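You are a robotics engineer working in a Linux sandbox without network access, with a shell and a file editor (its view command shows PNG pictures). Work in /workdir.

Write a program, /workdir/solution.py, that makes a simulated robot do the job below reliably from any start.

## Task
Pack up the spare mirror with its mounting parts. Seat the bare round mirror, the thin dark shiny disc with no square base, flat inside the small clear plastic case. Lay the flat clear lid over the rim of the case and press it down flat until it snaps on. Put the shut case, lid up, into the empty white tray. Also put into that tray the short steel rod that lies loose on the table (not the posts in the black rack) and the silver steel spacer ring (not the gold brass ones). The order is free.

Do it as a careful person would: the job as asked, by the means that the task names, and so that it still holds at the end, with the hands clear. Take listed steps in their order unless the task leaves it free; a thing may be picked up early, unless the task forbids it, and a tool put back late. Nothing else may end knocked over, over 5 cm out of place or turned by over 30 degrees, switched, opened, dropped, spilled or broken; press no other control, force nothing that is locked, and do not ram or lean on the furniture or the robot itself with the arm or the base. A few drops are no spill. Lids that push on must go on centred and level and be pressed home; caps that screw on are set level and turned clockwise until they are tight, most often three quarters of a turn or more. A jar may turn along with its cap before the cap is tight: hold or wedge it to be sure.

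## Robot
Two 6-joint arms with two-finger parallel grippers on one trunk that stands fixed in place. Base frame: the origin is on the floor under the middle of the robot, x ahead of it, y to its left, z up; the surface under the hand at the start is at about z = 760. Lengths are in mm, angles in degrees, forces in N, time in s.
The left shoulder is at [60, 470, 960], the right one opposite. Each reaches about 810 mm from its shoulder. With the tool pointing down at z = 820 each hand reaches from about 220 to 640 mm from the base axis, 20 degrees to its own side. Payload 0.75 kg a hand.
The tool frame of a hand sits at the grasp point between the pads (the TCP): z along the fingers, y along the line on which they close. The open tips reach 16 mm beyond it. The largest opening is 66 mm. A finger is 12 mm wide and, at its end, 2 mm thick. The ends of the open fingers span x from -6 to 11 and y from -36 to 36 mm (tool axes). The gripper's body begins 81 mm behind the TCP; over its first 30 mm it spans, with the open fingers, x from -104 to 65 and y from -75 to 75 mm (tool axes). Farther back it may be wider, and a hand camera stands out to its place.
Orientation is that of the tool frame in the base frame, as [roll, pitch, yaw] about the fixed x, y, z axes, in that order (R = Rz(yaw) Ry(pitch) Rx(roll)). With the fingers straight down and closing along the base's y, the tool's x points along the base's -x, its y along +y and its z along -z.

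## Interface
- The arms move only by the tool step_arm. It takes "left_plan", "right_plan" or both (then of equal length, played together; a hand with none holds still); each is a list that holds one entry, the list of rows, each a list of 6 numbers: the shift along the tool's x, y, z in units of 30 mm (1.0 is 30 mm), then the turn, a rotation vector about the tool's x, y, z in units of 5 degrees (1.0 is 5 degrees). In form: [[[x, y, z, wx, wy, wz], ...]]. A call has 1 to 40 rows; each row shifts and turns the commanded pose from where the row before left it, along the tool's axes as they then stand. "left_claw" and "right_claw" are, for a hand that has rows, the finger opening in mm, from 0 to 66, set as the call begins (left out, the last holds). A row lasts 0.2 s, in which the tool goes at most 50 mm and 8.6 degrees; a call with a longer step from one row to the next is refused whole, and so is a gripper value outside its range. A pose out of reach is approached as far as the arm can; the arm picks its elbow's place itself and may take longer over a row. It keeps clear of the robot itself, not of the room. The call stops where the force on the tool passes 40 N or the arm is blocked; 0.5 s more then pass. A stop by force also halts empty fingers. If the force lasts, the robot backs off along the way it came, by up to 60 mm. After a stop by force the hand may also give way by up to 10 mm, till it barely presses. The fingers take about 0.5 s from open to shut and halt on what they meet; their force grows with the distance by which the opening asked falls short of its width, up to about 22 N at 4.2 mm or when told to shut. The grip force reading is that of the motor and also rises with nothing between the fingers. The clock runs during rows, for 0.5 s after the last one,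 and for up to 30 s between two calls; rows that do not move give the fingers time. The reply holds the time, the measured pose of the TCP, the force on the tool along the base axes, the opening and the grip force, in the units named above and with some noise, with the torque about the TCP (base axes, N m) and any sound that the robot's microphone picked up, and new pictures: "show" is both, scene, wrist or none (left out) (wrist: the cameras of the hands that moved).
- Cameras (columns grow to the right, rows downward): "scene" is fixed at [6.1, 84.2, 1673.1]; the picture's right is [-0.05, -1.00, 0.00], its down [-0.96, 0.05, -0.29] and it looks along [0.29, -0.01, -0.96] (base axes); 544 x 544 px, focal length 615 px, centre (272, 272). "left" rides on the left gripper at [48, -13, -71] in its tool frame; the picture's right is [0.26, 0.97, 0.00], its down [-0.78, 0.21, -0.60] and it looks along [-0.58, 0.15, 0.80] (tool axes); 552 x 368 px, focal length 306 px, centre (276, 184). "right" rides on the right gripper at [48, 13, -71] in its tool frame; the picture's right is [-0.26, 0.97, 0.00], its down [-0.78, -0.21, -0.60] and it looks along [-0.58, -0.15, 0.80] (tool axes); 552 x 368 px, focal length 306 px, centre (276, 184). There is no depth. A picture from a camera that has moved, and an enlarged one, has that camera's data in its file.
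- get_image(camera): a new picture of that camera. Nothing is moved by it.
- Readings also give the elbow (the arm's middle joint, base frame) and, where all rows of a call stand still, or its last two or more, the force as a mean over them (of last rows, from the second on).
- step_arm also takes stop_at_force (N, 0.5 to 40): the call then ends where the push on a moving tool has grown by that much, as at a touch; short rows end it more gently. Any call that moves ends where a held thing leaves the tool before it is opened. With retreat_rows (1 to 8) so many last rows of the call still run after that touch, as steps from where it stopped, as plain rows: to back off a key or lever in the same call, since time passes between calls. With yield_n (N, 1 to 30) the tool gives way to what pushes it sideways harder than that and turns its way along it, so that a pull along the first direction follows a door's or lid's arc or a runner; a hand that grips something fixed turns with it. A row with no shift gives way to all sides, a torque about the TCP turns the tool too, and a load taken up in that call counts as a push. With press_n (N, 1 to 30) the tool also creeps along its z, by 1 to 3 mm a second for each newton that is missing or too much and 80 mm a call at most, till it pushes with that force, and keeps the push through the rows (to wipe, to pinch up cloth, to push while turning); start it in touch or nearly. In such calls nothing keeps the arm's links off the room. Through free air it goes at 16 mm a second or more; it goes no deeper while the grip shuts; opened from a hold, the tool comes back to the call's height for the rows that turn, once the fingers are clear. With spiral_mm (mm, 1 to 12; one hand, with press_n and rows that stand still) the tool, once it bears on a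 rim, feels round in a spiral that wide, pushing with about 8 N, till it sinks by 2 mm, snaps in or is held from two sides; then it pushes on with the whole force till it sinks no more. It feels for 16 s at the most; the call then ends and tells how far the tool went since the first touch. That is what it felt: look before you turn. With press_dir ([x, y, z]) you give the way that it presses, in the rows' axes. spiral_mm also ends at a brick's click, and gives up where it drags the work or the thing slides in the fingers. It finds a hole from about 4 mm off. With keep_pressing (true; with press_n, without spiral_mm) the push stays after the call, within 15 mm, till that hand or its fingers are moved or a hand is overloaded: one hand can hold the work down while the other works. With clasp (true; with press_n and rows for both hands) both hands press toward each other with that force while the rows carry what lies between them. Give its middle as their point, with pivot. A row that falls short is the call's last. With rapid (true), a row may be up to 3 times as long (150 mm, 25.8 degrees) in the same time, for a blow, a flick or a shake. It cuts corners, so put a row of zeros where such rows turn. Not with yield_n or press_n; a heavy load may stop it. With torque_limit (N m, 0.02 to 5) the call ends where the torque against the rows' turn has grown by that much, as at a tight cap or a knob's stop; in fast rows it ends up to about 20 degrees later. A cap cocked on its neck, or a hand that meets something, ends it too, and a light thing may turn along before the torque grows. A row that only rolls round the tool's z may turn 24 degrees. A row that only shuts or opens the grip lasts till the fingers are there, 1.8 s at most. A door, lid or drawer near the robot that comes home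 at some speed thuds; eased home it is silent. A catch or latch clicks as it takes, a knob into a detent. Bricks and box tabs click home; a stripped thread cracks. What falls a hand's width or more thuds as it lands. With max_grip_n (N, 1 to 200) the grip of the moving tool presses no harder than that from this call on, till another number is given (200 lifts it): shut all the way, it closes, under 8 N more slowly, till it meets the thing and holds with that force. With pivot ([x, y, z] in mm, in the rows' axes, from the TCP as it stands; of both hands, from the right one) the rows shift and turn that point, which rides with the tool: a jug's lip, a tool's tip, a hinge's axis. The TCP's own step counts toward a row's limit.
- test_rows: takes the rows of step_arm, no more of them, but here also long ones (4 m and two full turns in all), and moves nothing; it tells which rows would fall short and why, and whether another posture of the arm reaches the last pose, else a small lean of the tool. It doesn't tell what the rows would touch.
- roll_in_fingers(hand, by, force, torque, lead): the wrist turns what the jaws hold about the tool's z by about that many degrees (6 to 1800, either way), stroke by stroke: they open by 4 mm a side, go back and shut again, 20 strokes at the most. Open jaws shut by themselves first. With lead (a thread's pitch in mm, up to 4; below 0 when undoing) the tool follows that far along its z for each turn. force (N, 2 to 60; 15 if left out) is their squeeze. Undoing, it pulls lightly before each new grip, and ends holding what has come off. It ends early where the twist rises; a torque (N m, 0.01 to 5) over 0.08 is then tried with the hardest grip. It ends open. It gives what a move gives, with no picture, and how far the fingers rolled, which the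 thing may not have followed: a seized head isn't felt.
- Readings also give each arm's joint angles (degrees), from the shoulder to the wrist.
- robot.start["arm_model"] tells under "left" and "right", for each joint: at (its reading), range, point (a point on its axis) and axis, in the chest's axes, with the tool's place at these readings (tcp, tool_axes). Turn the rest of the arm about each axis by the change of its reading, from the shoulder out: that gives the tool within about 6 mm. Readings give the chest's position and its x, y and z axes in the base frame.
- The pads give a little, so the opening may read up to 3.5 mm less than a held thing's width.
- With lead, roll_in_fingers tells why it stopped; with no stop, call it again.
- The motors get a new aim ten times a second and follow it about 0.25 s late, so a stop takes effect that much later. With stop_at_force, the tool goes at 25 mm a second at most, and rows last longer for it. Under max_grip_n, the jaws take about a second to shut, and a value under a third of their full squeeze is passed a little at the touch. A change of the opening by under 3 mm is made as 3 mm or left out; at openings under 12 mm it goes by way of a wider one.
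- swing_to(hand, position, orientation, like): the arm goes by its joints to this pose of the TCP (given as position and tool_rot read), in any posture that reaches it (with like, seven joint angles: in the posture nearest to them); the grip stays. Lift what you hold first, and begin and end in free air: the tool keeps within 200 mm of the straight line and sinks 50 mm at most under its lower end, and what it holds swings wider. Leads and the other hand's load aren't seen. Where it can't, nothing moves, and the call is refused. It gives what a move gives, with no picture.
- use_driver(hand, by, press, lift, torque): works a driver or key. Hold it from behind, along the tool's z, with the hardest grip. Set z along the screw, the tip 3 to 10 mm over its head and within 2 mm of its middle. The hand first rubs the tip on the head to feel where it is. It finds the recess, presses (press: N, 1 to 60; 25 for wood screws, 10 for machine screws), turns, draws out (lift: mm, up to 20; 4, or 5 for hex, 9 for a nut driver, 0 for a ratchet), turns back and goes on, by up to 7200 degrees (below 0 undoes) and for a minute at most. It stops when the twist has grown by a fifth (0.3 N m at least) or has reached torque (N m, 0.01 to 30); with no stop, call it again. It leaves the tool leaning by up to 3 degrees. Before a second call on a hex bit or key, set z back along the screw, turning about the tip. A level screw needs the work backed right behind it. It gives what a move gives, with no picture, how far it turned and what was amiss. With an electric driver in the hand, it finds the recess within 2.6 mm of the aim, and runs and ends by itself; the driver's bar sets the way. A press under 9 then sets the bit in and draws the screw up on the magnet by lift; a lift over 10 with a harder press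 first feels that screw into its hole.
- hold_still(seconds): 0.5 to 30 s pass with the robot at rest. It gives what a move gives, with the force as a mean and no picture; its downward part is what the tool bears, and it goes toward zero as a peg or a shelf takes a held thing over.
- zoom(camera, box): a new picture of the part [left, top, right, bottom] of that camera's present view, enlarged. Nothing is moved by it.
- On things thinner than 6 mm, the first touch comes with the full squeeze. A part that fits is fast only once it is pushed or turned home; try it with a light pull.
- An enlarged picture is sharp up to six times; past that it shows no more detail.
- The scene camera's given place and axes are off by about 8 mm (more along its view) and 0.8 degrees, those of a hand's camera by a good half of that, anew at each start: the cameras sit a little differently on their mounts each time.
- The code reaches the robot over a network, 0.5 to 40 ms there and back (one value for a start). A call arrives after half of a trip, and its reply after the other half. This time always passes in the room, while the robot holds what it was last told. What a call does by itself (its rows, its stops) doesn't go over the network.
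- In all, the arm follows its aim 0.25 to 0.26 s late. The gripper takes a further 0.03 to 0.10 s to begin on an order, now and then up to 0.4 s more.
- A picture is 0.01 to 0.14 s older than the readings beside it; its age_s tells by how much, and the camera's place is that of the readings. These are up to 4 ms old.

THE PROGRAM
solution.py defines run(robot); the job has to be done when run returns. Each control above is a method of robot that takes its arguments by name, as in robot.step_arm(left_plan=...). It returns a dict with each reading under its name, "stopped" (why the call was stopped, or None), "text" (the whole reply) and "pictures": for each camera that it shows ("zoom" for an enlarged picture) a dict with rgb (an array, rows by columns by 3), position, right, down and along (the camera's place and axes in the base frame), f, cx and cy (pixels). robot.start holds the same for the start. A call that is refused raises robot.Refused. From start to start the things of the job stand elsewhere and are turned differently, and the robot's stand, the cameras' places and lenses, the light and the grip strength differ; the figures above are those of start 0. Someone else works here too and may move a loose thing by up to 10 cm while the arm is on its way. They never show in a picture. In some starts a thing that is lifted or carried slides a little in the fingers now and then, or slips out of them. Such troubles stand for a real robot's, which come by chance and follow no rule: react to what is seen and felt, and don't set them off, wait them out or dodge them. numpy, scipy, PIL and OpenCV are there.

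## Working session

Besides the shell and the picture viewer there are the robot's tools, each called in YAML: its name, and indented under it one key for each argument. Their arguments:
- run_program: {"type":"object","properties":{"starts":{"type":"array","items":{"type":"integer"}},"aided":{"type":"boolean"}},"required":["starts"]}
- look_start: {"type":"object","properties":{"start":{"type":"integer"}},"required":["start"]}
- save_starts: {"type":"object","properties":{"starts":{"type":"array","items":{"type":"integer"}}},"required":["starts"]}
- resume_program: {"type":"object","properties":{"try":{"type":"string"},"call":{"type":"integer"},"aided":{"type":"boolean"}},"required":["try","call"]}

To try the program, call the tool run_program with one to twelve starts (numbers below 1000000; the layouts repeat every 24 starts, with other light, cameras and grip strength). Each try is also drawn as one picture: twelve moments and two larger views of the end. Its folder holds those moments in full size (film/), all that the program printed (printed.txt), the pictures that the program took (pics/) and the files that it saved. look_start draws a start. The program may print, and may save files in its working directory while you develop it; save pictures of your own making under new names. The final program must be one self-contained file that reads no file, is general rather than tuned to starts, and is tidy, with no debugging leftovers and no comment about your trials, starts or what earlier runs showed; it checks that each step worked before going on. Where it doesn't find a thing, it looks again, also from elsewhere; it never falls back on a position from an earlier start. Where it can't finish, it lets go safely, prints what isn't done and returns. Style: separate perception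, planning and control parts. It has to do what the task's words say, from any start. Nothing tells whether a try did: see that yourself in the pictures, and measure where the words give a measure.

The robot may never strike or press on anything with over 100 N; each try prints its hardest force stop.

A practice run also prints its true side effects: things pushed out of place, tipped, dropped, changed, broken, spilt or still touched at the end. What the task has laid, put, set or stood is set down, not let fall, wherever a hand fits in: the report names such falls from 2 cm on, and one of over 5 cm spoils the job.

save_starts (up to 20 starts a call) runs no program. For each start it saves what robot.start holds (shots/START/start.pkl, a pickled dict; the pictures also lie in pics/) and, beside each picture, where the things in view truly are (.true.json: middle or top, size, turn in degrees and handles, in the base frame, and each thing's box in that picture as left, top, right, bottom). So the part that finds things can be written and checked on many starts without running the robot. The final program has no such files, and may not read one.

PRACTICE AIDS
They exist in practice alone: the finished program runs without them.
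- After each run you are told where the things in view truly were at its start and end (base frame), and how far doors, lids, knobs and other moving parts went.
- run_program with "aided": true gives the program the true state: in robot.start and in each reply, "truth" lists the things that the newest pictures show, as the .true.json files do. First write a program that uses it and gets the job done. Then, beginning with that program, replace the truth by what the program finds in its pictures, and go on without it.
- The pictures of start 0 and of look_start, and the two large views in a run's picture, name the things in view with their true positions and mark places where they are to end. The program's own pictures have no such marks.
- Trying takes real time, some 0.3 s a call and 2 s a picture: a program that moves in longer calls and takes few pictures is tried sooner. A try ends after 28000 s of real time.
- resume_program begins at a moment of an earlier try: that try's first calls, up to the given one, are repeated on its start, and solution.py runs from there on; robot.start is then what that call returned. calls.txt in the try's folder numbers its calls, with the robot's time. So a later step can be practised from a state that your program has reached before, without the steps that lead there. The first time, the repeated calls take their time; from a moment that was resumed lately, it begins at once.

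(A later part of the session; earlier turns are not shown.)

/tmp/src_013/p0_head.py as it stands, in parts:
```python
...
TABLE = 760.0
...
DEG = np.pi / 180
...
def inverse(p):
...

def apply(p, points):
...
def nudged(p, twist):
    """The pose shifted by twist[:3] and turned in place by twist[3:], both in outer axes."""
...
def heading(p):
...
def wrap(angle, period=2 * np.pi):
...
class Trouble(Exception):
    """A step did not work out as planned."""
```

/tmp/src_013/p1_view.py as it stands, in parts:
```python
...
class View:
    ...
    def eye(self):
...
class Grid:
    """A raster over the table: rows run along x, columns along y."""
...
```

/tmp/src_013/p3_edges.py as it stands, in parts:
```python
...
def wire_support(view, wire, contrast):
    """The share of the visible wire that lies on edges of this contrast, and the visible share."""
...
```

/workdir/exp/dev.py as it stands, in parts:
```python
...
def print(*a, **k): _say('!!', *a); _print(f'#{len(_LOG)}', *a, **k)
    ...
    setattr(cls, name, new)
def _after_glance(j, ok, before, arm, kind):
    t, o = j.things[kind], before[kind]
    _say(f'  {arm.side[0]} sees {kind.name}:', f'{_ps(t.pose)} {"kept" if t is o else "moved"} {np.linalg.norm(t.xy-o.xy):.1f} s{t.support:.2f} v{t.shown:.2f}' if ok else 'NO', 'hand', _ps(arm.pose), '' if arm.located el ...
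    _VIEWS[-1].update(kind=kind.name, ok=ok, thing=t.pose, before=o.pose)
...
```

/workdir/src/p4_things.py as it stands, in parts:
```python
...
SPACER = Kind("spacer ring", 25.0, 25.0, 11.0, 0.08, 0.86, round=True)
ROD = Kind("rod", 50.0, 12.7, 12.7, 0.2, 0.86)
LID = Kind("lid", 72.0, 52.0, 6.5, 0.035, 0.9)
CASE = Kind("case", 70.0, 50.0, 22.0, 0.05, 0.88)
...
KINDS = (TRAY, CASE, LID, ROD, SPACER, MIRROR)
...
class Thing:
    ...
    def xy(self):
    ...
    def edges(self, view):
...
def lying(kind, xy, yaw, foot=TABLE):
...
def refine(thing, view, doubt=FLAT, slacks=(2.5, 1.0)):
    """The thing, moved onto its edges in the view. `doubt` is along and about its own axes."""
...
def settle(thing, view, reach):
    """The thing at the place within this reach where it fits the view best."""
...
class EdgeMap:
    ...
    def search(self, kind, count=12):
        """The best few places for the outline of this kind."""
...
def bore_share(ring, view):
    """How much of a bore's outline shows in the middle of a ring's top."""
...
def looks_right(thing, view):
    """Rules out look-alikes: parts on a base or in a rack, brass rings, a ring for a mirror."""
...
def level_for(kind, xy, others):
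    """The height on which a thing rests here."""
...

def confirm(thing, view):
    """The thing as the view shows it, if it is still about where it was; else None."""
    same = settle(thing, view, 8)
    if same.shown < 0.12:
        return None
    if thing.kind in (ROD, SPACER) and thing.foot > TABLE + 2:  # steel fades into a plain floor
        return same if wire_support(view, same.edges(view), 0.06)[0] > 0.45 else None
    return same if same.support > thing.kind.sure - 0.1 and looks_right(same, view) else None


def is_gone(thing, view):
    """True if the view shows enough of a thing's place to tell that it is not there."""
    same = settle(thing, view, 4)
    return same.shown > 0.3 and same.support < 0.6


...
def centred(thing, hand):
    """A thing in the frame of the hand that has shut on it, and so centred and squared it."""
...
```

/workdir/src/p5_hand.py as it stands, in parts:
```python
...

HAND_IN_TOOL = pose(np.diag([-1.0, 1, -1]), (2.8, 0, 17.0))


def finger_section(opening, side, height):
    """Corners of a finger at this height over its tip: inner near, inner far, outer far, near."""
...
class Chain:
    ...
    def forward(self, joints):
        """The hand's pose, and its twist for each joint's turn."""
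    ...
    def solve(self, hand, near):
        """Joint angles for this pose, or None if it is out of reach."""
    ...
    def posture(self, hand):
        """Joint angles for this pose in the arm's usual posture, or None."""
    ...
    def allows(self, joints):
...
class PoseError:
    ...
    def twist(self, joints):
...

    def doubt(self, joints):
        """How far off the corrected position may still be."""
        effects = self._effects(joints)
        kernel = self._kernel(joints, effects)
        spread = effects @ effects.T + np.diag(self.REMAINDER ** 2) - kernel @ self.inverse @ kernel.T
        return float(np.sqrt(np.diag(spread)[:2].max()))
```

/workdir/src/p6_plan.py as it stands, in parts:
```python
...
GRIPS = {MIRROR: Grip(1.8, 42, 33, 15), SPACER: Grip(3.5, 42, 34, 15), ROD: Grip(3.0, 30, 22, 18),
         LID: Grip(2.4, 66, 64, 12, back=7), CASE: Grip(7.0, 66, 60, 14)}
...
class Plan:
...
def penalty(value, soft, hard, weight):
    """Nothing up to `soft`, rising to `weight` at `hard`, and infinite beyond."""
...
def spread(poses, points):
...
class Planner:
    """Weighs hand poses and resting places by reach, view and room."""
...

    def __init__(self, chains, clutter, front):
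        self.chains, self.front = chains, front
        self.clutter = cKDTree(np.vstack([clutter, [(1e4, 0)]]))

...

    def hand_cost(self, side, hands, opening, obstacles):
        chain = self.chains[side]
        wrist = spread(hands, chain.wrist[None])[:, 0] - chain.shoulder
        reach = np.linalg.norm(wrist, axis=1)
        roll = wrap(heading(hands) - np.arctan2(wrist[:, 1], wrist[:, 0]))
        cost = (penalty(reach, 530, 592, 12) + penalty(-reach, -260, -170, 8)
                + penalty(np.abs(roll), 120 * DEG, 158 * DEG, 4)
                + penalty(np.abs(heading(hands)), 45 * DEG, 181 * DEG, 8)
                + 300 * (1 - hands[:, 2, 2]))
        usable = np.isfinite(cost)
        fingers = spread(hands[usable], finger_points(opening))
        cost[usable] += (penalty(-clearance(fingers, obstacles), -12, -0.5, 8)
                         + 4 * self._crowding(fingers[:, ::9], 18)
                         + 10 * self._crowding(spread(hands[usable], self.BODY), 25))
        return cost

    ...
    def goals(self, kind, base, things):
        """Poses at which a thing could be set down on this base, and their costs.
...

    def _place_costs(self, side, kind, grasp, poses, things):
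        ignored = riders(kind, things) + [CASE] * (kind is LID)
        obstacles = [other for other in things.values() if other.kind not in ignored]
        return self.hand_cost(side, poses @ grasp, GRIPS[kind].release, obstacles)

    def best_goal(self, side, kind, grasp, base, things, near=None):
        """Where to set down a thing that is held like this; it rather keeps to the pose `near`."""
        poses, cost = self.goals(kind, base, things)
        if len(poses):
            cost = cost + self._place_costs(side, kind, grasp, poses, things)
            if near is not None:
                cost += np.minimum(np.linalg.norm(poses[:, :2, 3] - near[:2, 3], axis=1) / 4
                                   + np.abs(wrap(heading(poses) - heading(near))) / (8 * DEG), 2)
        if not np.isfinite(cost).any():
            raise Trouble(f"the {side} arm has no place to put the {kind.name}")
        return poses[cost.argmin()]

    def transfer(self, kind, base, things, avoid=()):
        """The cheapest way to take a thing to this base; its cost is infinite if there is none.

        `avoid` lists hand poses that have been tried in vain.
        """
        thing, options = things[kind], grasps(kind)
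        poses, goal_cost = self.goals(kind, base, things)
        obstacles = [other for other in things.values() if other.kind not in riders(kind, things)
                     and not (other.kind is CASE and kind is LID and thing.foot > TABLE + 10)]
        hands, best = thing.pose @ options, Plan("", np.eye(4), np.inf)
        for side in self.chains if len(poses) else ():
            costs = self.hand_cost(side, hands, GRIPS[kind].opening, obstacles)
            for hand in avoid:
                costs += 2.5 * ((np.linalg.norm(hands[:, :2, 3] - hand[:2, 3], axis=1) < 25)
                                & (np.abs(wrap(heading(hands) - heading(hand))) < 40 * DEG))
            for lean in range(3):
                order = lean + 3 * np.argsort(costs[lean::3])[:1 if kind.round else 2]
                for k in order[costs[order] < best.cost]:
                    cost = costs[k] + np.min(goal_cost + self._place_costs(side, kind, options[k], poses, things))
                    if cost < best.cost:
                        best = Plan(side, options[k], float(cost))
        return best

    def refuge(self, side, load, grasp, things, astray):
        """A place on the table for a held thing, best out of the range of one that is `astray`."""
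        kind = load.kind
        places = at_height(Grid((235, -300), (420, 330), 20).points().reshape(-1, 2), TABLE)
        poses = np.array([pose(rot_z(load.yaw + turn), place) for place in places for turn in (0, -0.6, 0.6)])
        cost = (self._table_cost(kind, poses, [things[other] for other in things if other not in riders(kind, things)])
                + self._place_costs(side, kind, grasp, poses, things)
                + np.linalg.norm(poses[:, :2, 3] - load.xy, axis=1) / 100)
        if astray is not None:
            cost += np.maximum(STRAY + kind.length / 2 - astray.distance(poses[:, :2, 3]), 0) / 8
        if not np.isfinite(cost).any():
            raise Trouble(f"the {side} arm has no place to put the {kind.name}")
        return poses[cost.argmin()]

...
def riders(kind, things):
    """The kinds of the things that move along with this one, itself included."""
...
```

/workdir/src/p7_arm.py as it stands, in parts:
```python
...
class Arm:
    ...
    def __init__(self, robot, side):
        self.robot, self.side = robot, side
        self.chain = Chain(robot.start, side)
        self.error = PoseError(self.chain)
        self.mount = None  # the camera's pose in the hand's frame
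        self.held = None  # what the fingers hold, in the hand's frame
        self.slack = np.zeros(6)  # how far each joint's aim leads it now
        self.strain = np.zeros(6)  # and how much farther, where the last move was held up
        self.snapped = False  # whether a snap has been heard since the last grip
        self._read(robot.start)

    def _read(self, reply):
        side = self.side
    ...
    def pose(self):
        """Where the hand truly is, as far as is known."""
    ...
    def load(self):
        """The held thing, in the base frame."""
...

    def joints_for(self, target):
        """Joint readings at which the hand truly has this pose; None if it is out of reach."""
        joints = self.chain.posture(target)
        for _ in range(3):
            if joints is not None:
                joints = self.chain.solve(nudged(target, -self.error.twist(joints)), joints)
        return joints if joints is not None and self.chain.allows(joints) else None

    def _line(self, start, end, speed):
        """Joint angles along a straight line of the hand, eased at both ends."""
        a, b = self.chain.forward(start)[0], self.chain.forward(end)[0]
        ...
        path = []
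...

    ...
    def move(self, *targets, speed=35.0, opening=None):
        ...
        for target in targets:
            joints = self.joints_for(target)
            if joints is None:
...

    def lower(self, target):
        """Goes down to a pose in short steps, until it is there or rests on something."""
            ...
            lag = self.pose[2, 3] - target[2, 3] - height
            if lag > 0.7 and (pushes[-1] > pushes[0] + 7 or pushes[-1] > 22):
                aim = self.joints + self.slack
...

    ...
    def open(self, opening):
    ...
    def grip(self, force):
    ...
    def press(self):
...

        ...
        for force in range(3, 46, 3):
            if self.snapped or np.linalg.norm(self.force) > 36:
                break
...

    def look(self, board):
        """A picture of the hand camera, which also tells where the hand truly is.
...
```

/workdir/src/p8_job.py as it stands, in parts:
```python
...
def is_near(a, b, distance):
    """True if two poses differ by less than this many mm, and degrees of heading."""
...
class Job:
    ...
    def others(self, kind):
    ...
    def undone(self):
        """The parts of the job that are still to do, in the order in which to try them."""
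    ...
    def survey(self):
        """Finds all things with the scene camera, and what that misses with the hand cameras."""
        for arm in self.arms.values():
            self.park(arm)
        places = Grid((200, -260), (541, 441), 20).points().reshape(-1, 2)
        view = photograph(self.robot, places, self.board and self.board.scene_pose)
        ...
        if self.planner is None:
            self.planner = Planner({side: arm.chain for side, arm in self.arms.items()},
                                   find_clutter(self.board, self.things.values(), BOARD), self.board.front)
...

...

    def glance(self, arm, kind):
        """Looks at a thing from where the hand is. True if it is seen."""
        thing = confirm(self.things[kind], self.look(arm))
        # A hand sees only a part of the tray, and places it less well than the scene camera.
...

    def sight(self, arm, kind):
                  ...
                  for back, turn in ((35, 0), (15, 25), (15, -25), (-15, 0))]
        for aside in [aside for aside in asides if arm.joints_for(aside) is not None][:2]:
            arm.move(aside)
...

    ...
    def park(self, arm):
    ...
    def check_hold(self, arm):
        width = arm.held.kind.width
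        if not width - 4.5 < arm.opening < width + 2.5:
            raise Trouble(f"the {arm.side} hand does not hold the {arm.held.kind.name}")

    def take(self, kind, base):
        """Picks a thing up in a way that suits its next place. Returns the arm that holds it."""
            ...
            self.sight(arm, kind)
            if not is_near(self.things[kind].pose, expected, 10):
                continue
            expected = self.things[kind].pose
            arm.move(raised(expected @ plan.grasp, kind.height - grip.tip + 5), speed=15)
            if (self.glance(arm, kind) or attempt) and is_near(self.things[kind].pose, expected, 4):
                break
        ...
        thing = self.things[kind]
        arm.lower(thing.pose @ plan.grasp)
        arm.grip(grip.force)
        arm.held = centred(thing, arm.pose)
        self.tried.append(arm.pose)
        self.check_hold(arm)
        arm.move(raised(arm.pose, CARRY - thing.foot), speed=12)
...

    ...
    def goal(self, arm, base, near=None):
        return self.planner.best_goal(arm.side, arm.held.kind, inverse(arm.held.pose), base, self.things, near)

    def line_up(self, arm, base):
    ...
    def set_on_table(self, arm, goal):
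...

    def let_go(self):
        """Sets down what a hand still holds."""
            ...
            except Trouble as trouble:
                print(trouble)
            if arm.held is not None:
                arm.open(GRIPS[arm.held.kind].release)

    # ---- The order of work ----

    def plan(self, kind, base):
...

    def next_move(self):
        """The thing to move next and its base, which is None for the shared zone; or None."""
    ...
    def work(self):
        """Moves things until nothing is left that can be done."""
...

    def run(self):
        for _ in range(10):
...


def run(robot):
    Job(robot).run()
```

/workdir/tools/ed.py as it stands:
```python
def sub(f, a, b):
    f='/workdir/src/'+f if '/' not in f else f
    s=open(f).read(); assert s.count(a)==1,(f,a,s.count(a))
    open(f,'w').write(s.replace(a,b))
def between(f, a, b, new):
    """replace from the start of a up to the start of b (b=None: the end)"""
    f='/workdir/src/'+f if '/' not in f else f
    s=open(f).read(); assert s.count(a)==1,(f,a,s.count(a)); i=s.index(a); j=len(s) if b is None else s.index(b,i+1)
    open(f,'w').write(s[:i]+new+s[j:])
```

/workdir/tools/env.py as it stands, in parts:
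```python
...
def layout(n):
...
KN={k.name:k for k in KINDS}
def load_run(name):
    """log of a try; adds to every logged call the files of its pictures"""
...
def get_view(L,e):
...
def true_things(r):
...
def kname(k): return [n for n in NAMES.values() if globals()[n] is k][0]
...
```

```bash
cd /workdir && cat > /tmp/a3.py <<'E'
import pickle,re,numpy as np
D=pickle.load(open('/workdir/runs/018_start9/reach.pkl','rb'))['out']
xs=np.arange(300,119,-5)
T={}
for side,z,y,yaw,lean,t in D:
    m=re.search(r'short: row ([\d, ]+) \(row \d+: ([^;]*)',t)
    if not m: T[side,z,lean,y,yaw]='  .  ';continue
    rows=[int(x) for x in m[1].split(',')]
    k=37
    if k not in rows: T[side,z,lean,y,yaw]='  ,  ';continue
    while k-1 in rows:k-=1
    why={'the arm would meet the r':'b','the arm would meet the o':'o'}.get(m[2][:24],m[2][6] if m[2].startswith('joint') else 's')
    T[side,z,lean,y,yaw]=f'{xs[k-1]:3d}{why} '
for side,z,lean in (('left',765,0),('left',765,-8),('left',765,8),('left',810,0),('left',880,0),('right',765,0),('right',880,0)):
    print(side,z,lean);print('     '+''.join(f'{a:4d} ' for a in range(-150,151,30)))
    for y in range(-90,331,30): print(f'{y:4d} '+''.join(T[side,z,lean,y,a] for a in range(-150,151,30)))
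E
python3 /tmp/a3.py
```

```text
left 765 0
     -150 -120  -90  -60  -30    0   30   60   90  120  150 
 -90 2202 2302 2302 2302 2152 1902 2152 2302 2302 3006 3006 
 -60 220b 230b 230b 230b 215b 195b 220b 230b 230b 3006 3006 
 -30 220b 230b 230b 230b 215b 195b 220b 230b 230b 3006 3006 
   0 220b 230b 230b 230b 220b 195b 220b 230b 230b 3006 3006 
  30 220b 230b 230b 230b 220b 195b 220b 230b 230b 3006 3006 
  60 220b 235b 230b 230b 220b 195b 220b 230b 230b 3006 3006 
  90 220b 235b 230b 230b 220b 195b 220b 230b 230b 3006 3006 
 120 220b 235b 230b 230b 220b 195b 220b 230b 230b 2806 3006 
 150 225b 235b 230b 230b 220b 195b 220b 230b 230b 2606 3006 
 180 225b 235b 230b 230b 220b 195b 220b 230b 230b 2406 3006 
 210 225b 235b 230b 235b 220b 195b 220b 230b 230b 235b 3006 
 240 225b 235b 230b 235b 220b 195b 220b 230b 230b 235b 3006 
 270 225b 235b 230b 235b 220b 195b 220b 230b 230b 235b 3006 
 300 225b 235b 230b 235b 220b 195b 220b 235b 230b 235b 3006 
 330 225b 235b 230b 235b 220b 195b 220b 235b 230b 235b 3006 
left 765 -8
     -150 -120  -90  -60  -30    0   30   60   90  120  150 
 -90 2152 225b 230b 235b 230b 205b 2302 3002 3002 3002 3006 
 -60 215b 230b 230b 235b 230b 205b 230b 235b 2302 3006 3006 
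 -30 215b 230b 230b 235b 230b 205b 230b 235b 230b 3006 3006 
   0 215b 230b 230b 235b 230b 205b 230b 235b 230b 3006 3006 
  30 215b 230b 230b 235b 230b 205b 230b 235b 230b 3006 3006 
  60 215b 230b 230b 235b 230b 205b 230b 235b 230b 3006 3006 
  90 215b 230b 230b 235b 230b 205b 230b 235b 230b 3006 3006 
 120 215b 230b 230b 235b 230b 205b 230b 235b 230b 2906 3006 
 150 215b 230b 230b 240b 230b 205b 230b 235b 230b 2706 3006 
 180 215b 230b 230b 240b 230b 205b 230b 235b 230b 2506 3006 
 210 215b 230b 230b 240b 230b 205b 230b 235b 230b 2306 3006 
 240 215b 230b 230b 240b 230b 205b 230b 235b 230b 230b 3006 
 270 215b 230b 230b 240b 230b 205b 230b 240b 230b 230b 3006 
 300 215b 230b 230b 240b 230b 205b 230b 235b 230b 230b 3006 
 330 215b 230b 230b 240b 230b 205b 230b 240b 230b 230b 3006 
left 765 8
     -150 -120  -90  -60  -30    0   30   60   90  120  150 
 -90 2302 3002 3002 3002 3002 1852 2102 225b 230b 3006 3006 
 -60 230b 240b 2302 2252 2102 185b 210b 225b 230b 3006 3006 
 -30 230b 240b 230b 225b 210b 185b 210b 225b 230b 3006 3006 
   0 230b 240b 230b 225b 210b 185b 210b 225b 230b 3006 3006 
  30 230b 240b 230b 225b 210b 185b 210b 225b 230b 3006 3006 
  60 230b 240b 230b 225b 210b 185b 210b 225b 230b 3006 3006 
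  90 230b 240b 230b 225b 210b 185b 210b 225b 230b 2956 3006 
 120 230b 240b 230b 225b 210b 185b 210b 225b 230b 2706 3006 
 150 230b 240b 230b 225b 210b 185b 210b 225b 230b 2506 3006 
 180 230b 240b 230b 225b 210b 185b 210b 225b 230b 240b 3006 
 210 230b 240b 230b 225b 210b 185b 210b 225b 230b 240b 3006 
 240 230b 240b 230b 230b 210b 185b 210b 225b 230b 240b 3006 
 270 235b 240b 230b 230b 210b 185b 210b 225b 230b 240b 3006 
 300 235b 240b 230b 230b 210b 185b 210b 225b 230b 240b 3006 
 330 235b 240b 230b 230b 210b 185b 210b 225b 230b 240b 2906 
left 810 0
     -150 -120  -90  -60  -30    0   30   60   90  120  150 
 -90 300o 300o 300o 300o 300o 300o 300o 300o 300o 300o 3006 
 -60 300o 300o 300o 290o 290o 290o 285o 290o 290o 3006 3006 
 -30 200b 210b 210b 210b 195b 180b 195b 210b 210b 3006 3006 
   0 200b 210b 210b 210b 195b 180b 195b 210b 210b 3006 3006 
  30 200b 210b 210b 210b 195b 180b 195b 210b 210b 3006 3006 
  60 200b 210b 210b 210b 195b 180b 200b 210b 210b 3006 3006 
  90 200b 210b 210b 210b 195b 180b 200b 210b 210b 3006 3006 
 120 200b 210b 210b 210b 200b 180b 200b 210b 210b 2856 3006 
 150 200b 210b 210b 210b 200b 180b 200b 210b 210b 2656 3006 
 180 200b 210b 210b 210b 200b 180b 200b 210b 210b 2456 3006 
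 210 200b 210b 210b 210b 200b 180b 200b 210b 210b 2256 3006 
 240 200b 210b 215b 210b 200b 180b 200b 210b 210b 210b 3006 
 270 200b 210b 215b 210b 200b 180b 200b 210b 215b 210b 3006 
 300 200b 210b 215b 210b 200b 180b 200b 210b 215b 210b 3006 
 330 200b 210b 215b 210b 200b 180b 200b 210b 215b 210b 3006 
left 880 0
     -150 -120  -90  -60  -30    0   30   60   90  120  150 
 -90 300o 300o 300o 300o 300o 300o 300o 300o 300o 300o 300o 
 -60 300o 300o 300o 300o 300o 300o 300o 300o 300o 300o 3006 
 -30 300o 300o 300o 300o 300o 300o 300o 300o 300o 3006 3006 
   0   .    .    .    .    .    .    .    .    .  3006 3006 
  30   .    .    .    .    .    .    .    .    .  3006 3006 
  60   .    .    .    .    .    .    .    .    .  3006 3006 
  90   .    .    .    .    .    .    .    .    .  3006 3006 
 120   .    .    .    .    .    .    .    .    .  2856 3006 
 150   .    .    .    .    .    .    .    .    .  2656 3006 
 180   .    .    .    .    .    .    .    .    .  2456 3006 
 210   .    .    .    .    .    .    .    .    .  2256 3006 
 240   .    .    .    .    .    .    .    .    .  2056 3006 
 270   .    .    .    .    .    .    .    .    .  1856 3006 
 300   .    .    .    .    .    .    .    .    .  1706 3006 
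 330   .    .    .    .    .    .    .    .    .  1456 3006 
right 765 0
     -150 -120  -90  -60  -30    0   30   60   90  120  150 
 -90 2202 2352 2302 2302 2152 1902 2152 2302 2302 3006 3006 
 -60 220b 235b 230b 230b 215b 195b 220b 230b 230b 3006 3006 
 -30 220b 235b 230b 230b 215b 195b 220b 230b 230b 3006 3006 
   0 220b 235b 230b 230b 220b 195b 220b 230b 230b 3006 3006 
  30 220b 235b 230b 230b 220b 195b 220b 230b 230b 3006 3006 
  60 225b 235b 230b 230b 220b 195b 220b 230b 230b 3006 3006 
  90 225b 235b 230b 230b 220b 195b 220b 230b 230b 2956 3006 
 120 225b 235b 230b 235b 220b 195b 220b 235b 230b 2756 3006 
 150 225b 235b 230b 235b 220b 195b 220b 235b 230b 2556 3006 
 180 225b 235b 230b 235b 220b 195b 220b 235b 230b 2356 3006 
 210 225b 235b 230b 235b 220b 195b 220b 235b 230b 235b 3006 
 240 225b 235b 230b 235b 220b 195b 220b 235b 230b 235b 3006 
 270 225b 235b 230b 235b 220b 195b 220b 235b 230b 235b 3006 
 300 225b 235b 230b 235b 220b 195b 220b 235b 230b 235b 3006 
 330 225b 235b 230b 235b 220b 195b 220b 235b 230b 235b 3006 
right 880 0
     -150 -120  -90  -60  -30    0   30   60   90  120  150 
 -90   ,    ,    ,    ,    ,    ,    ,    ,    ,  300s 3006 
 -60   .    .    .    .    .    .    .    .    .  3006 3006 
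 -30   .    .    .    .    .    .    .    .    .  3006 3006 
   0   .    .    .    .    .    .    .    .    .  3006 3006 
  30   .    .    .    .    .    .    .    .    .  3006 3006 
  60   .    .    .    .    .    .    .    .    .  3006 3006 
  90   .    .    .    .    .    .    .    .    .  2956 3006 
 120   .    .    .    .    .    .    .    .    .  2856 3006 
 150   .    .    .    .    .    .    .    .    .  2656 3006 
 180   .    .    .    .    .    .    .    .    .  2456 3006 
 210   .    .    .    .    .    .    .    .    .  2256 3006 
 240   .    .    .    .    .    .    .    .    .  2056 3006 
 270   .    .    .    .    .    .    .    .    .  1856 3006 
 300   .    .    .    .    .    .    .    .    .  1656 3006 
 330   .    .    .    .    .    .    .    .    .  1456 3006 
```

```bash
cd /workdir && cat > /tmp/a4.py <<'E'
exec(open('/workdir/tools/env.py').read())
for n in range(24):
    T=layout(n)
    print(f'{n:2d}',' '.join(f"{k.name[:4]}({T[k].xy[0]:3.0f},{T[k].xy[1]:4.0f}"+('' if k.round else f",{wrap(T[k].yaw,np.pi)/DEG:3.0f}")+')' if k in T else f'{k.name[:4]}?' for k in KINDS))
E
python3 /tmp/a4.py; cat /tmp/p1.py
```

```text
 0 tray(353, 292,  2) case(337,  15, -5) lid(350,-140,-90) rod(357, 162,  1) spac(225, 101) mirr(259, -66)
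 1 tray(281, 209, 59) case(318, -22,-25) lid(350,-140,-90) rod(416,  19, 20) spac(340,  49) mirr(229, -42)
 2 tray(392, 219, 86) case(339,  78, 54) lid(350,-140,-90) rod(448, -49, 30) spac(278,   3) mirr(229,-107)
 3 tray(327, 306, 64) case(386, -26, 78) lid(350,-140,-90) rod(456, 186, 84) spac(349,  55) mirr(258, -41)
 4 tray(393, 250, 12) case(378, -26, 17) lid(350,-140,-90) rod(293, 143,-84) spac(391, 133) mirr(225, -63)
 5 tray(362, 221,-22) case(404, -46, 67) lid(350,-140,-90) rod(352,  60,-10) spac(280,  62) mirr(317, -63)
 6 tray(380, 182,-12) case(424, -81, 87) lid(350,-140,-90) rod(357,  80, 14) spac(291,  23) mirr(293,-100)
 7 tray(369, 181,-69) case(354, -45,-67) lid(350,-190,-90) rod(447,-119,-27) spac(275, -16) mirr(295,-123)
 8 tray(331, 218,  0) case(345,  37,-61) lid(350,-140,-90) rod(432,  52, 28) spac(239,  52) mirr(264,-108)
 9 tray(287, 187,-39) case(394,  38, 70) lid(350,-140,-90) rod(447, -69, 48) spac(232,  11) mirr(227, -60)
10 tray(405, 207, 86) case(360,  32, 89) lid(350,-140,-90) rod(442,  85,-34) spac(225, 170) mirr(227,-121)
11 tray(322, 294, -8) case(418, -21,-49) lid(350,-140,-90) rod(417,  99, 48) spac(218,  17) mirr(254,-101)
12 tray(265, 345,  5) case(279,  22,  8) lid(350, -90,-90) rod(414, 204, 83) spac(319, 120) mirr(222, 127)
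13 tray(309, 324, 70) case(393,  24,-74) lid(350, -90,-90) rod(369, 180, 83) spac(242, 137) mirr(323,  98)
14 tray(312, 203, 32) case(246, -77, 89) lid(350,-140,-90) rod(383, -31, 48) spac(311,  85) mirr(242,-153)
15 tray(312, 228, 60) case(272,-145,-58) lid(350,-190,-90) rod(442,  21,-42) spac(319,  11) mirr(332, -69)
16 tray(346, 167, -7) case(385,   4,-28) lid(350,-140,-90) rod(304,  48, 77) spac(225, 179) mirr(284,-119)
17 tray(295, 279,-14) case(350,  88, -6) lid(350, -90,-90) rod(431,  67, 29) spac(227,  65) mirr(285,  18)
18 tray(365, 279,-82) case(363,   0,-19) lid(350,-140,-90) rod(448, 123,-62) spac(368, 169) mirr(242,  12)
19 tray(368, 225, -5) case(425,  -8, -2) lid(350,-140,-90) rod(411,  60, 18) spac(314,  10) mirr(245,  -4)
20 tray(386, 259, 55) case(372, -35,-18) lid(350,-190,-90) rod(309, 100,-32) spac(287,   7) mirr(256, -92)
21 tray(360, 115, -4) case(336, -38, 79) lid(350,-190,-90) rod(447, -51, 13) spac(223,-118) mirr(246,  40)
22 tray(383, 333,  2) case(434,  21, 50) lid(350, -90,-90) rod(314,  66,-49) spac(335, 211) mirr(247, -49)
23 tray(307, 190, 28) case(350, -20,-90) lid(350,-140,-90) rod(433,  30,-67) spac(285,  58) mirr(294, -57)
exec(open('tools/env.py').read())
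st=pickle.load(open('shots/0/start.pkl','rb'))
ch={s:Chain(st,s) for s in('left','right')}
print({s:(c.shoulder,c.wrist) for s,c in ch.items()})
cl=Grid((490,-300),(600,450),25).points().reshape(-1,2)
P=Planner(ch,cl,200)
for n in range(24):
    T=layout(n);s=f'{n:2d}';t0=time.time()
    if len(T)<6: print(n,'missing',[k.name for k in KINDS if k not in T]);continue
    def do(k,b):
        global s
        p=P.transfer(k,b,T)
        if p.cost>EASY and b is not None and not P.is_shared(T[k]):
            s+=f' (direct {p.cost:.0f})';do(k,None);p=P.transfer(k,b,T)
        if not np.isfinite(p.cost): s+=f' | {k.name[:3]} BLOCKED';return
        g=P.best_goal(p.side,k,p.grasp,b,T);h=T[k].pose@p.grasp
        s+=f' | {k.name[:3]} {p.side[0]} {p.cost:.1f} h{heading(h)/DEG:.0f}>{heading(g@p.grasp)/DEG:.0f}'+(' L' if h[2,2]<0.999 else '')+(f' @{g[0,3]:.0f},{g[1,3]:.0f}' if b is None else '')
        D=g@inverse(T[k].pose)
        for r in riders(k,T): T[r]=Thing(r,D@T[r].pose)
    if not P.is_shared(T[CASE]): do(CASE,None)
    for k,b in((MIRROR,CASE),(LID,CASE),(CASE,TRAY),(SPACER,TRAY),(ROD,TRAY)): do(k,b)
    print(s,f'{time.time()-t0:.1f}s')
```

```bash
cd /workdir && cat > /tmp/e1.py <<'E'
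exec(open('/workdir/tools/ed.py').read())
sub('p5_hand.py','''HAND_IN_TOOL = pose(np.diag([-1.0, 1, -1]), (2.8, 0, 17.0))
''','''HAND_IN_TOOL = pose(np.diag([-1.0, 1, -1]), (2.8, 0, 17.0))
KNUCKLES = np.array(list(itertools.product((-14, 14), (-50, 50), (72,))), float)
TRUNK_FRONT = 188.0  # down at the table, the robot keeps the knuckles beyond this x
''')
sub('p5_hand.py','''    def doubt(self, joints):''','''    def joints_for(self, target):
        """Joint readings at which the hand truly has this pose; None if it is out of reach."""
        joints = self.chain.posture(target)
        for _ in range(3):
            if joints is not None:
                joints = self.chain.solve(nudged(target, -self.twist(joints)), joints)
        return joints if joints is not None and self.chain.allows(joints) else None

    def doubt(self, joints):''')
between('p7_arm.py','    def joints_for(self, target):','    def _line(','')
sub('p7_arm.py','joints = self.joints_for(target)','joints = self.error.joints_for(target)')
sub('p8_job.py','arm.joints_for(aside)','arm.error.joints_for(aside)')
sub('p6_plan.py','''    def __init__(self, chains, clutter, front):
        self.chains, self.front = chains, front
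''','''    def __init__(self, errors, clutter, front):
        self.errors, self.front = errors, front
        self.chains = {side: error.chain for side, error in errors.items()}
''')
sub('p6_plan.py','''    def hand_cost(self''','''    def reaches(self, side, hand):
        """True if the arm can take up this pose down at the table."""
        joints = self.errors[side].joints_for(hand)
        return (joints is not None
                and apply(self.chains[side].forward(joints)[0], KNUCKLES)[:, 0].min() > TRUNK_FRONT)

    def _ranked(self, side, hands, costs, count):
        """The indices of the cheapest hand poses that the arm reaches."""
        order = np.argsort(costs, kind="stable")[:60]
        return list(itertools.islice(
            (k for k in order if np.isfinite(costs[k]) and self.reaches(side, hands[k])), count))

    def hand_cost(self''')
sub('p6_plan.py','''                + 300 * (1 - hands[:, 2, 2]))
''','''                + penalty(TRUNK_FRONT - spread(hands, KNUCKLES)[..., 0].min(1), -16, 14, 10)
                + 300 * (1 - hands[:, 2, 2]))
''')
between('p6_plan.py','    def _place_costs(','    def transfer(','''    def _best_place(self, side, kind, grasp, poses, cost, things):
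        """The best of these poses for a thing that is held like this, and its whole cost."""
        ignored = riders(kind, things) + [CASE] * (kind is LID)
        obstacles = [other for other in things.values() if other.kind not in ignored]
        cost = cost + self.hand_cost(side, poses @ grasp, GRIPS[kind].release, obstacles)
        for k in self._ranked(side, poses @ grasp, cost, 1):
            return poses[k], float(cost[k])
        return None, np.inf

    def best_goal(self, side, kind, grasp, base, things, near=None):
        """Where to set down a thing that is held like this; it rather keeps to the pose `near`."""
        poses, cost = self.goals(kind, base, things)
        if near is not None:
            cost = cost + np.minimum(np.linalg.norm(poses[:, :2, 3] - near[:2, 3], axis=1) / 4
                                     + np.abs(wrap(heading(poses) - heading(near))) / (8 * DEG), 2)
        return self._best_place(side, kind, grasp, poses, cost, things)[0]

''')
between('p6_plan.py','            for lean in range(3):','    def refuge(','''            for lean in range(3):
                hopeful = np.where((np.arange(len(costs)) % 3 == lean) & (costs < best.cost), costs, np.inf)
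                for k in self._ranked(side, hands, hopeful, 1 if kind.round else 2):
                    cost = costs[k] + self._best_place(side, kind, options[k], poses, goal_cost, things)[1]
                    if cost < best.cost:
                        best = Plan(side, options[k], cost)
        return best

''')
sub('p6_plan.py','''                + self._place_costs(side, kind, grasp, poses, things)
                + np.linalg.norm''','''                + np.linalg.norm''')
sub('p6_plan.py','''        if not np.isfinite(cost).any():
            raise Trouble(f"the {side} arm has no place to put the {kind.name}")
        return poses[cost.argmin()]

    def standpoints''','''        return self._best_place(side, kind, grasp, poses, cost, things)[0]

    def standpoints''')
sub('p6_plan.py','for side in self.chains if len(poses) else ():','for side in self.chains:')
sub('p8_job.py','Planner({side: arm.chain for','Planner({side: arm.error for')
sub('p8_job.py','''        return self.planner.best_goal(arm.side, arm.held.kind, inverse(arm.held.pose), base, self.things, near)
''','''        kind = arm.held.kind
        goal = self.planner.best_goal(arm.side, kind, inverse(arm.held.pose), base, self.things, near)
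        if goal is None:
            raise Trouble(f"the {arm.side} arm has no place to put the {kind.name}")
        return goal
''')
sub('p8_job.py','''            if not is_near(self.things[kind].pose, expected, 10):
                continue
''','''            if not (is_near(self.things[kind].pose, expected, 10)
                    and self.planner.reaches(arm.side, self.things[kind].pose @ plan.grasp)):
                continue
''')
E
python3 /tmp/e1.py; sed -i 's/^P=Planner(ch,cl,200)/P=Planner({s:PoseError(c) for s,c in ch.items()},cl,200)/' /tmp/p1.py; python3 /tmp/p1.py; grep -h "lowered" runs/016*/trace.txt | awk '{print}' | sed 's/.*off//' | head -80 | tr '\n' ' ' | cut -c1-100; for f in runs/016*/trace.txt runs/014*/trace.txt; do grep -A12 "is_just_there case True" $f | grep lowered | head -1; done
```

```text
{'left': (array([ 60.09, 469.89, 960.  ]), array([  2.86,   0.02, 216.81])), 'right': (array([  59.91, -470.11,  960.  ]), array([  2.88,   0.04, 216.82]))}
 0 | mir r 6.2 h-31>85 | lid r 3.4 h90>-5 | cas l 1.2 h-5>-88 | spa l 0.0 h-6>2 | rod l 0.7 h1>2 0.2s
 1 | mir r 2.5 h-2>65 | lid r 0.9 h90>-25 | cas l 2.8 h-25>-31 | spa l 0.0 h-43>29 | rod l 10.7 h20>59 0.2s
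 2 | cas l 4.4 h54>-60 @335,15 | mir r 5.3 h-6>30 | lid r 4.0 h90>-60 | cas l 2.7 h-60>-4 | spa l 0.5 h42>-64 (direct inf) | rod r 11.3 h30>60 L @260,0 | rod l 3.6 h60>-94 0.9s
 3 | cas r 3.9 h78>-30 @290,15 | mir r 2.8 h28>60 | lid r 1.1 h90>-30 | cas l 0.3 h-30>-26 | spa l 0.0 h-8>34 | rod l 7.4 h84>64 0.7s
 4 | cas r 2.7 h17>-0 @275,0 | mir r 3.5 h15>90 | lid r 0.9 h90>-0 | cas l 0.8 h-0>-78 | spa l 4.1 h-84>42 | rod l 5.7 h-84>12 0.7s
 5 | cas r 3.1 h67>0 @275,0 | mir r 3.2 h-34>90 | lid r 0.9 h90>-0 | cas l 0.5 h0>68 | spa l 1.0 h27>-37 | rod l 3.4 h-10>-22 0.7s
 6 | cas r 6.9 h87>-0 @275,-30 | mir r 3.2 h-33>90 | lid r 0.9 h90>-0 | cas l 3.4 h-0>78 | spa l 2.2 h-36>-42 | rod l 4.6 h14>-12 0.7s
 7 | cas r 4.1 h-67>-60 @335,0 | mir r 3.3 h-30>30 | lid r 2.0 h90>-60 | cas l 1.8 h-60>21 | spa l 0.3 h45>-69 (direct inf) | rod r 4.9 h-27>60 @260,0 | rod l 2.4 h60>-69 0.9s
 8 | cas l 0.5 h-61>30 @275,0 | mir r 2.5 h-30>-60 | lid r 0.9 h90>30 | cas l 1.2 h30>-90 | spa l 0.0 h-15>-0 | rod l 9.0 h28>0 0.6s
 9 | cas l 3.3 h70>0 @305,0 | mir r 3.2 h-1>90 | lid r 0.9 h90>-0 | cas l 0.3 h-0>51 | spa l 0.0 h-16>-39 (direct inf) | rod r 8.3 h48>60 @260,0 | rod l 0.9 h60>-39 0.8s
10 | cas l 1.1 h-91>0 @275,0 | mir r 3.2 h1>90 | lid r 0.9 h90>-0 | cas l 2.8 h0>-4 | spa l 1.0 h-7>-94 | rod l 9.7 h-34>86 0.6s
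11 | cas r 9.3 h-49>0 @290,0 | mir r 3.2 h4>90 | lid r 0.9 h90>-0 | cas l 0.9 h0>82 | spa l 0.0 h2>-8 | rod l 3.4 h48>-8 0.7s
12 | mir l 2.9 h-2>-82 | lid r 1.1 h90>8 | cas l 1.0 h8>-85 | spa l 0.6 h-44>5 | rod l 6.4 h-97>5 0.2s
13 | cas l 3.9 h-74>-0 @275,0 | mir l 3.2 h17>-90 | lid r 0.9 h90>-0 | cas l 0.3 h-0>-20 | spa l 0.0 h-22>40 | rod l 1.7 h83>70 0.6s
14 | cas r 1.7 h89>0 @275,0 | mir r 3.2 h-17>90 | lid r 0.9 h90>-0 | cas l 0.4 h0>-58 | spa l 0.0 h-37>32 (direct inf) | rod r 2.2 h48>60 @260,0 | rod l 0.9 h60>32 0.9s
15 | cas r 1.2 h-58>90 @260,0 | mir r 2.3 h45>-0 | lid r 1.8 h90>90 | cas l 1.3 h-90>-30 | spa l 0.0 h-35>30 (direct 14) | rod l 13.0 h-42>-60 L @260,0 | rod l 1.1 h-60>60 0.8s
16 | cas l 8.6 h-28>-30 @275,-15 | mir r 2.4 h-45>60 | lid r 0.9 h90>-30 | cas l 2.9 h-30>83 | spa l 0.0 h-5>-7 | rod l 1.9 h77>-7 0.7s
17 | cas l 4.9 h-6>0 @275,-30 | mir r 4.5 h80>90 | lid r 0.9 h90>-0 | cas l 1.5 h-0>76 | spa l 0.0 h-2>-14 | rod l 5.9 h29>-14 0.6s
18 | mir l 5.4 h-29>71 | lid r 4.0 h90>-19 | cas l 4.6 h-19>8 | spa l 0.7 h-80>-52 | rod l 7.0 h-62>-82 0.2s
19 | cas r 20.3 h-2>30 L @275,-45 | mir r 3.3 h-56>-60 | lid r 0.9 h90>30 | cas l 3.5 h30>85 | spa l 1.9 h-44>-35 | rod l 7.0 h18>-5 0.7s
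20 | cas r 6.1 h-18>60 @335,-30 | mir r 2.3 h-39>-30 | lid r 1.0 h90>60 | cas l 5.9 h60>-35 | spa l 1.3 h-7>55 | rod l 3.8 h-32>55 0.7s
21 | cas r 1.3 h79>60 @290,0 | mir l 2.3 h-24>-30 | lid r 1.0 h90>60 | cas l 1.5 h60>-94 (direct inf) | spa r 0.0 h-1>-45 @260,0 | spa l 0.0 h-30>-4 (direct inf) | rod r 11.1 h13>60 @260,0 | rod l 0.9 h60>-4 1.3s
22 | cas l 14.2 h50>-60 @290,0 | mir r 2.3 h12>30 | lid r 1.0 h90>-60 | cas l 1.2 h-60>-88 | spa l 2.9 h-37>32 | rod l 4.5 h-49>2 0.7s
23 | cas r 1.6 h90>-0 @275,0 | mir r 3.5 h-66>90 | lid r 0.9 h90>-0 | cas l 0.9 h-0>-62 | spa l 0.0 h-44>28 | rod l 11.1 h-67>28 L 0.7s
 [-0.7  0.3 -0.8  0.1 -0.5 -0. ]  [-0.5 -0.5 -0.3 -0.   0.   0. ]  [-1.3 -1.3 -1.5 -0.4  0.5 -0.3]  
#74   lowered 4>5.1/4N 2>1.8/5N 0>0.2/4N off [ 1.1 -0.1  0.2  0.1 -0.1 -0.2]
#92   lowered 4>4.2/3N 2>1.8/6N 0>-0.5/3N off [-0.5 -0.3 -0.5 -0.2  0.   0.2]
#61   lowered 4>3.8/-6N 2>3.3/4N off [-1.  -0.8  3.  -0.2  0.   0. ]
#75   lowered 4>4.9/5N 2>0.5/3N off [-1.3 -0.1  0.5  0.2  0.3  0.1]
#80   lowered 4>4.1/4N 2>1.3/-8N 0>1.7/2N 0>-0.3/3N off [ 0.   0.4 -0.3 -0.1 -0.  -0. ]
#82   lowered 2>1.9/-5N 0>3.8/1N 0>-0.1/2N off [-0.2  1.3 -0.1 -0.2  0.2  0.1]
#69   lowered 4>3.8/5N 2>3.4/4N 0>1.8/3N 0>0.5/7N off [ 1.2  0.5  0.5  0.3 -0.2 -0.2]
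#70   lowered 4>4.4/4N 2>1.5/4N 0>0.2/9N off [-0.8  0.7  0.2  0.1 -0.  -0.1]
#68   lowered 4>3.9/4N 2>2.5/4N 0>0.3/3N off [ 0.1  0.2  0.3  0.2  0.1 -0.1]
#80   lowered 4>3.2/4N 2>0.9/-5N 0>0.4/-4N off [-0.5 -1.   0.4  0.2 -0.1 -0.1]
```

```bash
cd /workdir && cat > /tmp/a5.py <<'E'
exec(open('/workdir/tools/env.py').read())
for d in sorted(glob.glob('/workdir/runs/%s*'%sys.argv[1])):
    L=load_run(d.split('/')[-1])
    for e in L['views']:
        if 'kind' in e and not e['ok'] and not e.get('load'):
            v=get_view(L,e);k=KN[e['kind']];t=settle(Thing(k,e['before']),v,8)
            tr=true_things(L['log'][e['call']-1][2]).get(kname(k))
            print(d.split('/')[-1],e['call'],k.name,f's{t.support:.2f} v{t.shown:.2f} moved {np.linalg.norm(t.xy-e["before"][:2,3]):.1f}','looks',looks_right(t,v),'bore %.2f'%bore_share(refine(Thing(SPACER,t.pose),v),v) if k.round else '','eye z %.0f'%v.eye[2],'true',tr and tr['centre'],e['before'][:3,3].round())
E
python3 /tmp/a5.py 016;python3 /tmp/a5.py 014
```

```text
016_start11 31 mirror s0.18 v1.00 moved 3.8 looks True bore 0.05 eye z 899 true [264.0, -166.0, 763.0] [ 249. -104.  760.]
016_start11 33 mirror s0.22 v1.00 moved 1.9 looks True bore 0.08 eye z 921 true [264.0, -166.0, 763.0] [ 249. -104.  760.]
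016_start11 35 mirror s0.19 v1.00 moved 3.2 looks True bore 0.06 eye z 916 true [264.0, -166.0, 763.0] [ 249. -104.  760.]
016_start11 51 mirror s0.83 v1.00 moved 0.3 looks False bore 0.14 eye z 861 true [264.0, -166.0, 763.0] [ 258. -168.  760.]
016_start11 56 mirror s0.82 v1.00 moved 0.3 looks False bore 0.14 eye z 861 true [264.0, -166.0, 763.0] [ 258. -168.  760.]
016_start11 140 spacer ring s0.93 v1.00 moved 0.2 looks False bore 1.00 eye z 865 true [218.0, 17.0, 765.0] [213.  15. 760.]
016_start11 145 spacer ring s0.94 v1.00 moved 0.1 looks False bore 1.00 eye z 868 true [218.0, 17.0, 765.0] [213.  15. 760.]
016_start4 32 mirror s0.91 v1.00 moved 0.1 looks False bore 0.48 eye z 867 true [225.0, -63.0, 763.0] [213. -63. 760.]
016_start4 37 mirror s0.91 v1.00 moved 0.3 looks False bore 0.40 eye z 862 true [225.0, -63.0, 763.0] [213. -63. 760.]
016_start8 37 mirror s0.88 v1.00 moved 0.2 looks False bore 0.28 eye z 854 true [264.0, -108.0, 763.0] [ 268. -111.  760.]
016_start8 42 mirror s0.83 v1.00 moved 0.2 looks False bore 0.34 eye z 855 true [264.0, -108.0, 763.0] [ 268. -111.  760.]
016_start9 11 case s0.22 v1.00 moved 1.1 looks True  eye z 893 true [313.0, 36.0, 771.0] [396.  32. 760.]
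016_start9 13 case s0.26 v1.00 moved 3.6 looks True  eye z 912 true [313.0, 36.0, 771.0] [396.  32. 760.]
016_start9 15 case s0.23 v1.00 moved 2.5 looks True  eye z 913 true [313.0, 36.0, 771.0] [396.  32. 760.]
014_start4 87 lid s0.74 v1.00 moved 8.4 looks True  eye z 905 true [281.0, 11.0, 784.0] [262.   0. 780.]
014_start4 89 lid s0.72 v1.00 moved 4.9 looks True  eye z 927 true [281.0, 11.0, 784.0] [262.   0. 780.]
014_start4 91 lid s0.77 v1.00 moved 8.4 looks True  eye z 924 true [281.0, 11.0, 784.0] [262.   0. 780.]
014_start7 35 mirror s0.96 v1.00 moved 0.1 looks False bore 0.21 eye z 853 true [295.0, -123.0, 763.0] [ 299. -122.  760.]
```

```bash
cd /workdir && cat > /tmp/e2.py <<'E'
exec(open('/workdir/tools/ed.py').read())
between('p4_things.py','def confirm(thing, view):','def is_gone(','''def confirm(thing, view, vet=True):
    """The thing as the view shows it, if it is still about where it was; else None.

    To vet it for a look-alike, the view has to show its surroundings as well.
    """
    same = settle(thing, view, 8)
    if same.shown < 0.12:
        return None
    if thing.kind in (ROD, SPACER) and thing.foot > TABLE + 2:  # steel fades into a plain floor
        return same if wire_support(view, same.edges(view), 0.06)[0] > 0.45 else None
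    if same.support > thing.kind.sure - 0.1 and (not vet or looks_right(same, view)):
        return same
    return None


''')
sub('p8_job.py','''    def glance(self, arm, kind):''','''    def glance(self, arm, kind, vet=True):''')
sub('p8_job.py','''confirm(self.things[kind], self.look(arm))''','''confirm(self.things[kind], self.look(arm), vet)''')
sub('p8_job.py','''            if (self.glance(arm, kind) or attempt) and is_near(self.things[kind].pose, expected, 4):''',
'''            seen = self.glance(arm, kind, vet=False)
            if (seen or attempt) and is_near(self.things[kind].pose, expected, 4):''')
sub('p7_arm.py','(pushes[-1] > pushes[0] + 7 or pushes[-1] > 22)','pushes[-1] > np.clip(pushes[0], 3, 15) + 7')
sub('p7_arm.py','''                self.strain = np.zeros(6)
                break
''','''                self.strain = np.zeros(6)
                return
        if np.linalg.norm(self.pose[:3, 3] - target[:3, 3]) > 4:
            raise Trouble(f"the {self.side} hand does not get down to {target[:3, 3].round()}")
''')
sub('p7_arm.py','np.linalg.norm(self.force) > 36','self.force[2] > 35')
sub('p7_arm.py','''    def joints_for''' if False else '''    def _line(self, start, end, speed):''','''    def is_holding(self):
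        """True if the fingers stand at the width of what they are to hold."""
        return self.held is not None and -4.5 < self.opening - self.held.kind.width < 2.5

    def _line(self, start, end, speed):''')
between('p8_job.py','        width = arm.held.kind.width\n','    def take(','''        if not arm.is_holding():
            raise Trouble(f"the {arm.side} hand does not hold the {arm.held.kind.name}")

''')
between('p8_job.py','    def let_go(self):','    # ---- The order of work','''    def let_go(self, arm):
        """Sets down what a hand still holds, on a free place or else right where it is."""
        load = arm.load
        refuge = self.planner.refuge(arm.side, load, inverse(arm.held.pose), self.things, self.astray)
        here = lying(load.kind, load.xy, load.yaw, level_for(load.kind, load.xy, self.others(load.kind)))
        for goal in (refuge, here.pose):
            try:
                if goal is not None and arm.is_holding():
                    self.set_on_table(arm, goal)
            except Trouble as trouble:
                print(trouble)
        if arm.held is not None:
            arm.open(GRIPS[load.kind].release)

''')
between('p8_job.py','    def run(self):','def run(robot):','''    def clear_hands(self):
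        """Empties both hands and takes them away from the work."""
        for arm in sorted(self.arms.values(), key=lambda arm: arm.held is None):
            try:
                if arm.held is not None:
                    self.let_go(arm)
                self.park(arm)
            except Trouble as trouble:
                print(trouble)

    def run(self):
        """Works in rounds. Each begins with a fresh survey, so the last one checks the result."""
        for _ in range(12):
            try:
                self.survey()
                if self.next_move() is None:
                    break
                self.work()
            except Trouble as trouble:
                print(trouble)
            self.clear_hands()
        print("; ".join(part[0] for part in self.undone()) or "the job is done")


''')
sub('p8_job.py','''        for arm in self.arms.values():
            self.park(arm)
        places = Grid((200''','''        self.clear_hands()
        places = Grid((200''')
sub('p8_job.py','''                print(trouble)
            self.clear_hands()
        print(''','''                print(trouble)
        self.clear_hands()
        print(''')
sub('p8_job.py','''        arm.lower(thing.pose @ plan.grasp)
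        arm.grip(grip.force)
        arm.held = centred(thing, arm.pose)
        self.tried.append(arm.pose)
''','''        self.tried.append(thing.pose @ plan.grasp)
        arm.lower(thing.pose @ plan.grasp)
        arm.grip(grip.force)
        arm.held = centred(thing, arm.pose)
''')
sub('/workdir/exp/dev.py','def _after_glance(j, ok, before, arm, kind):','def _after_glance(j, ok, before, arm, kind, *a):')
E
python3 /tmp/e2.py; tools/build.sh exp/dev.py; du -sh runs
```

```text
1918 solution.py
694M	runs
```

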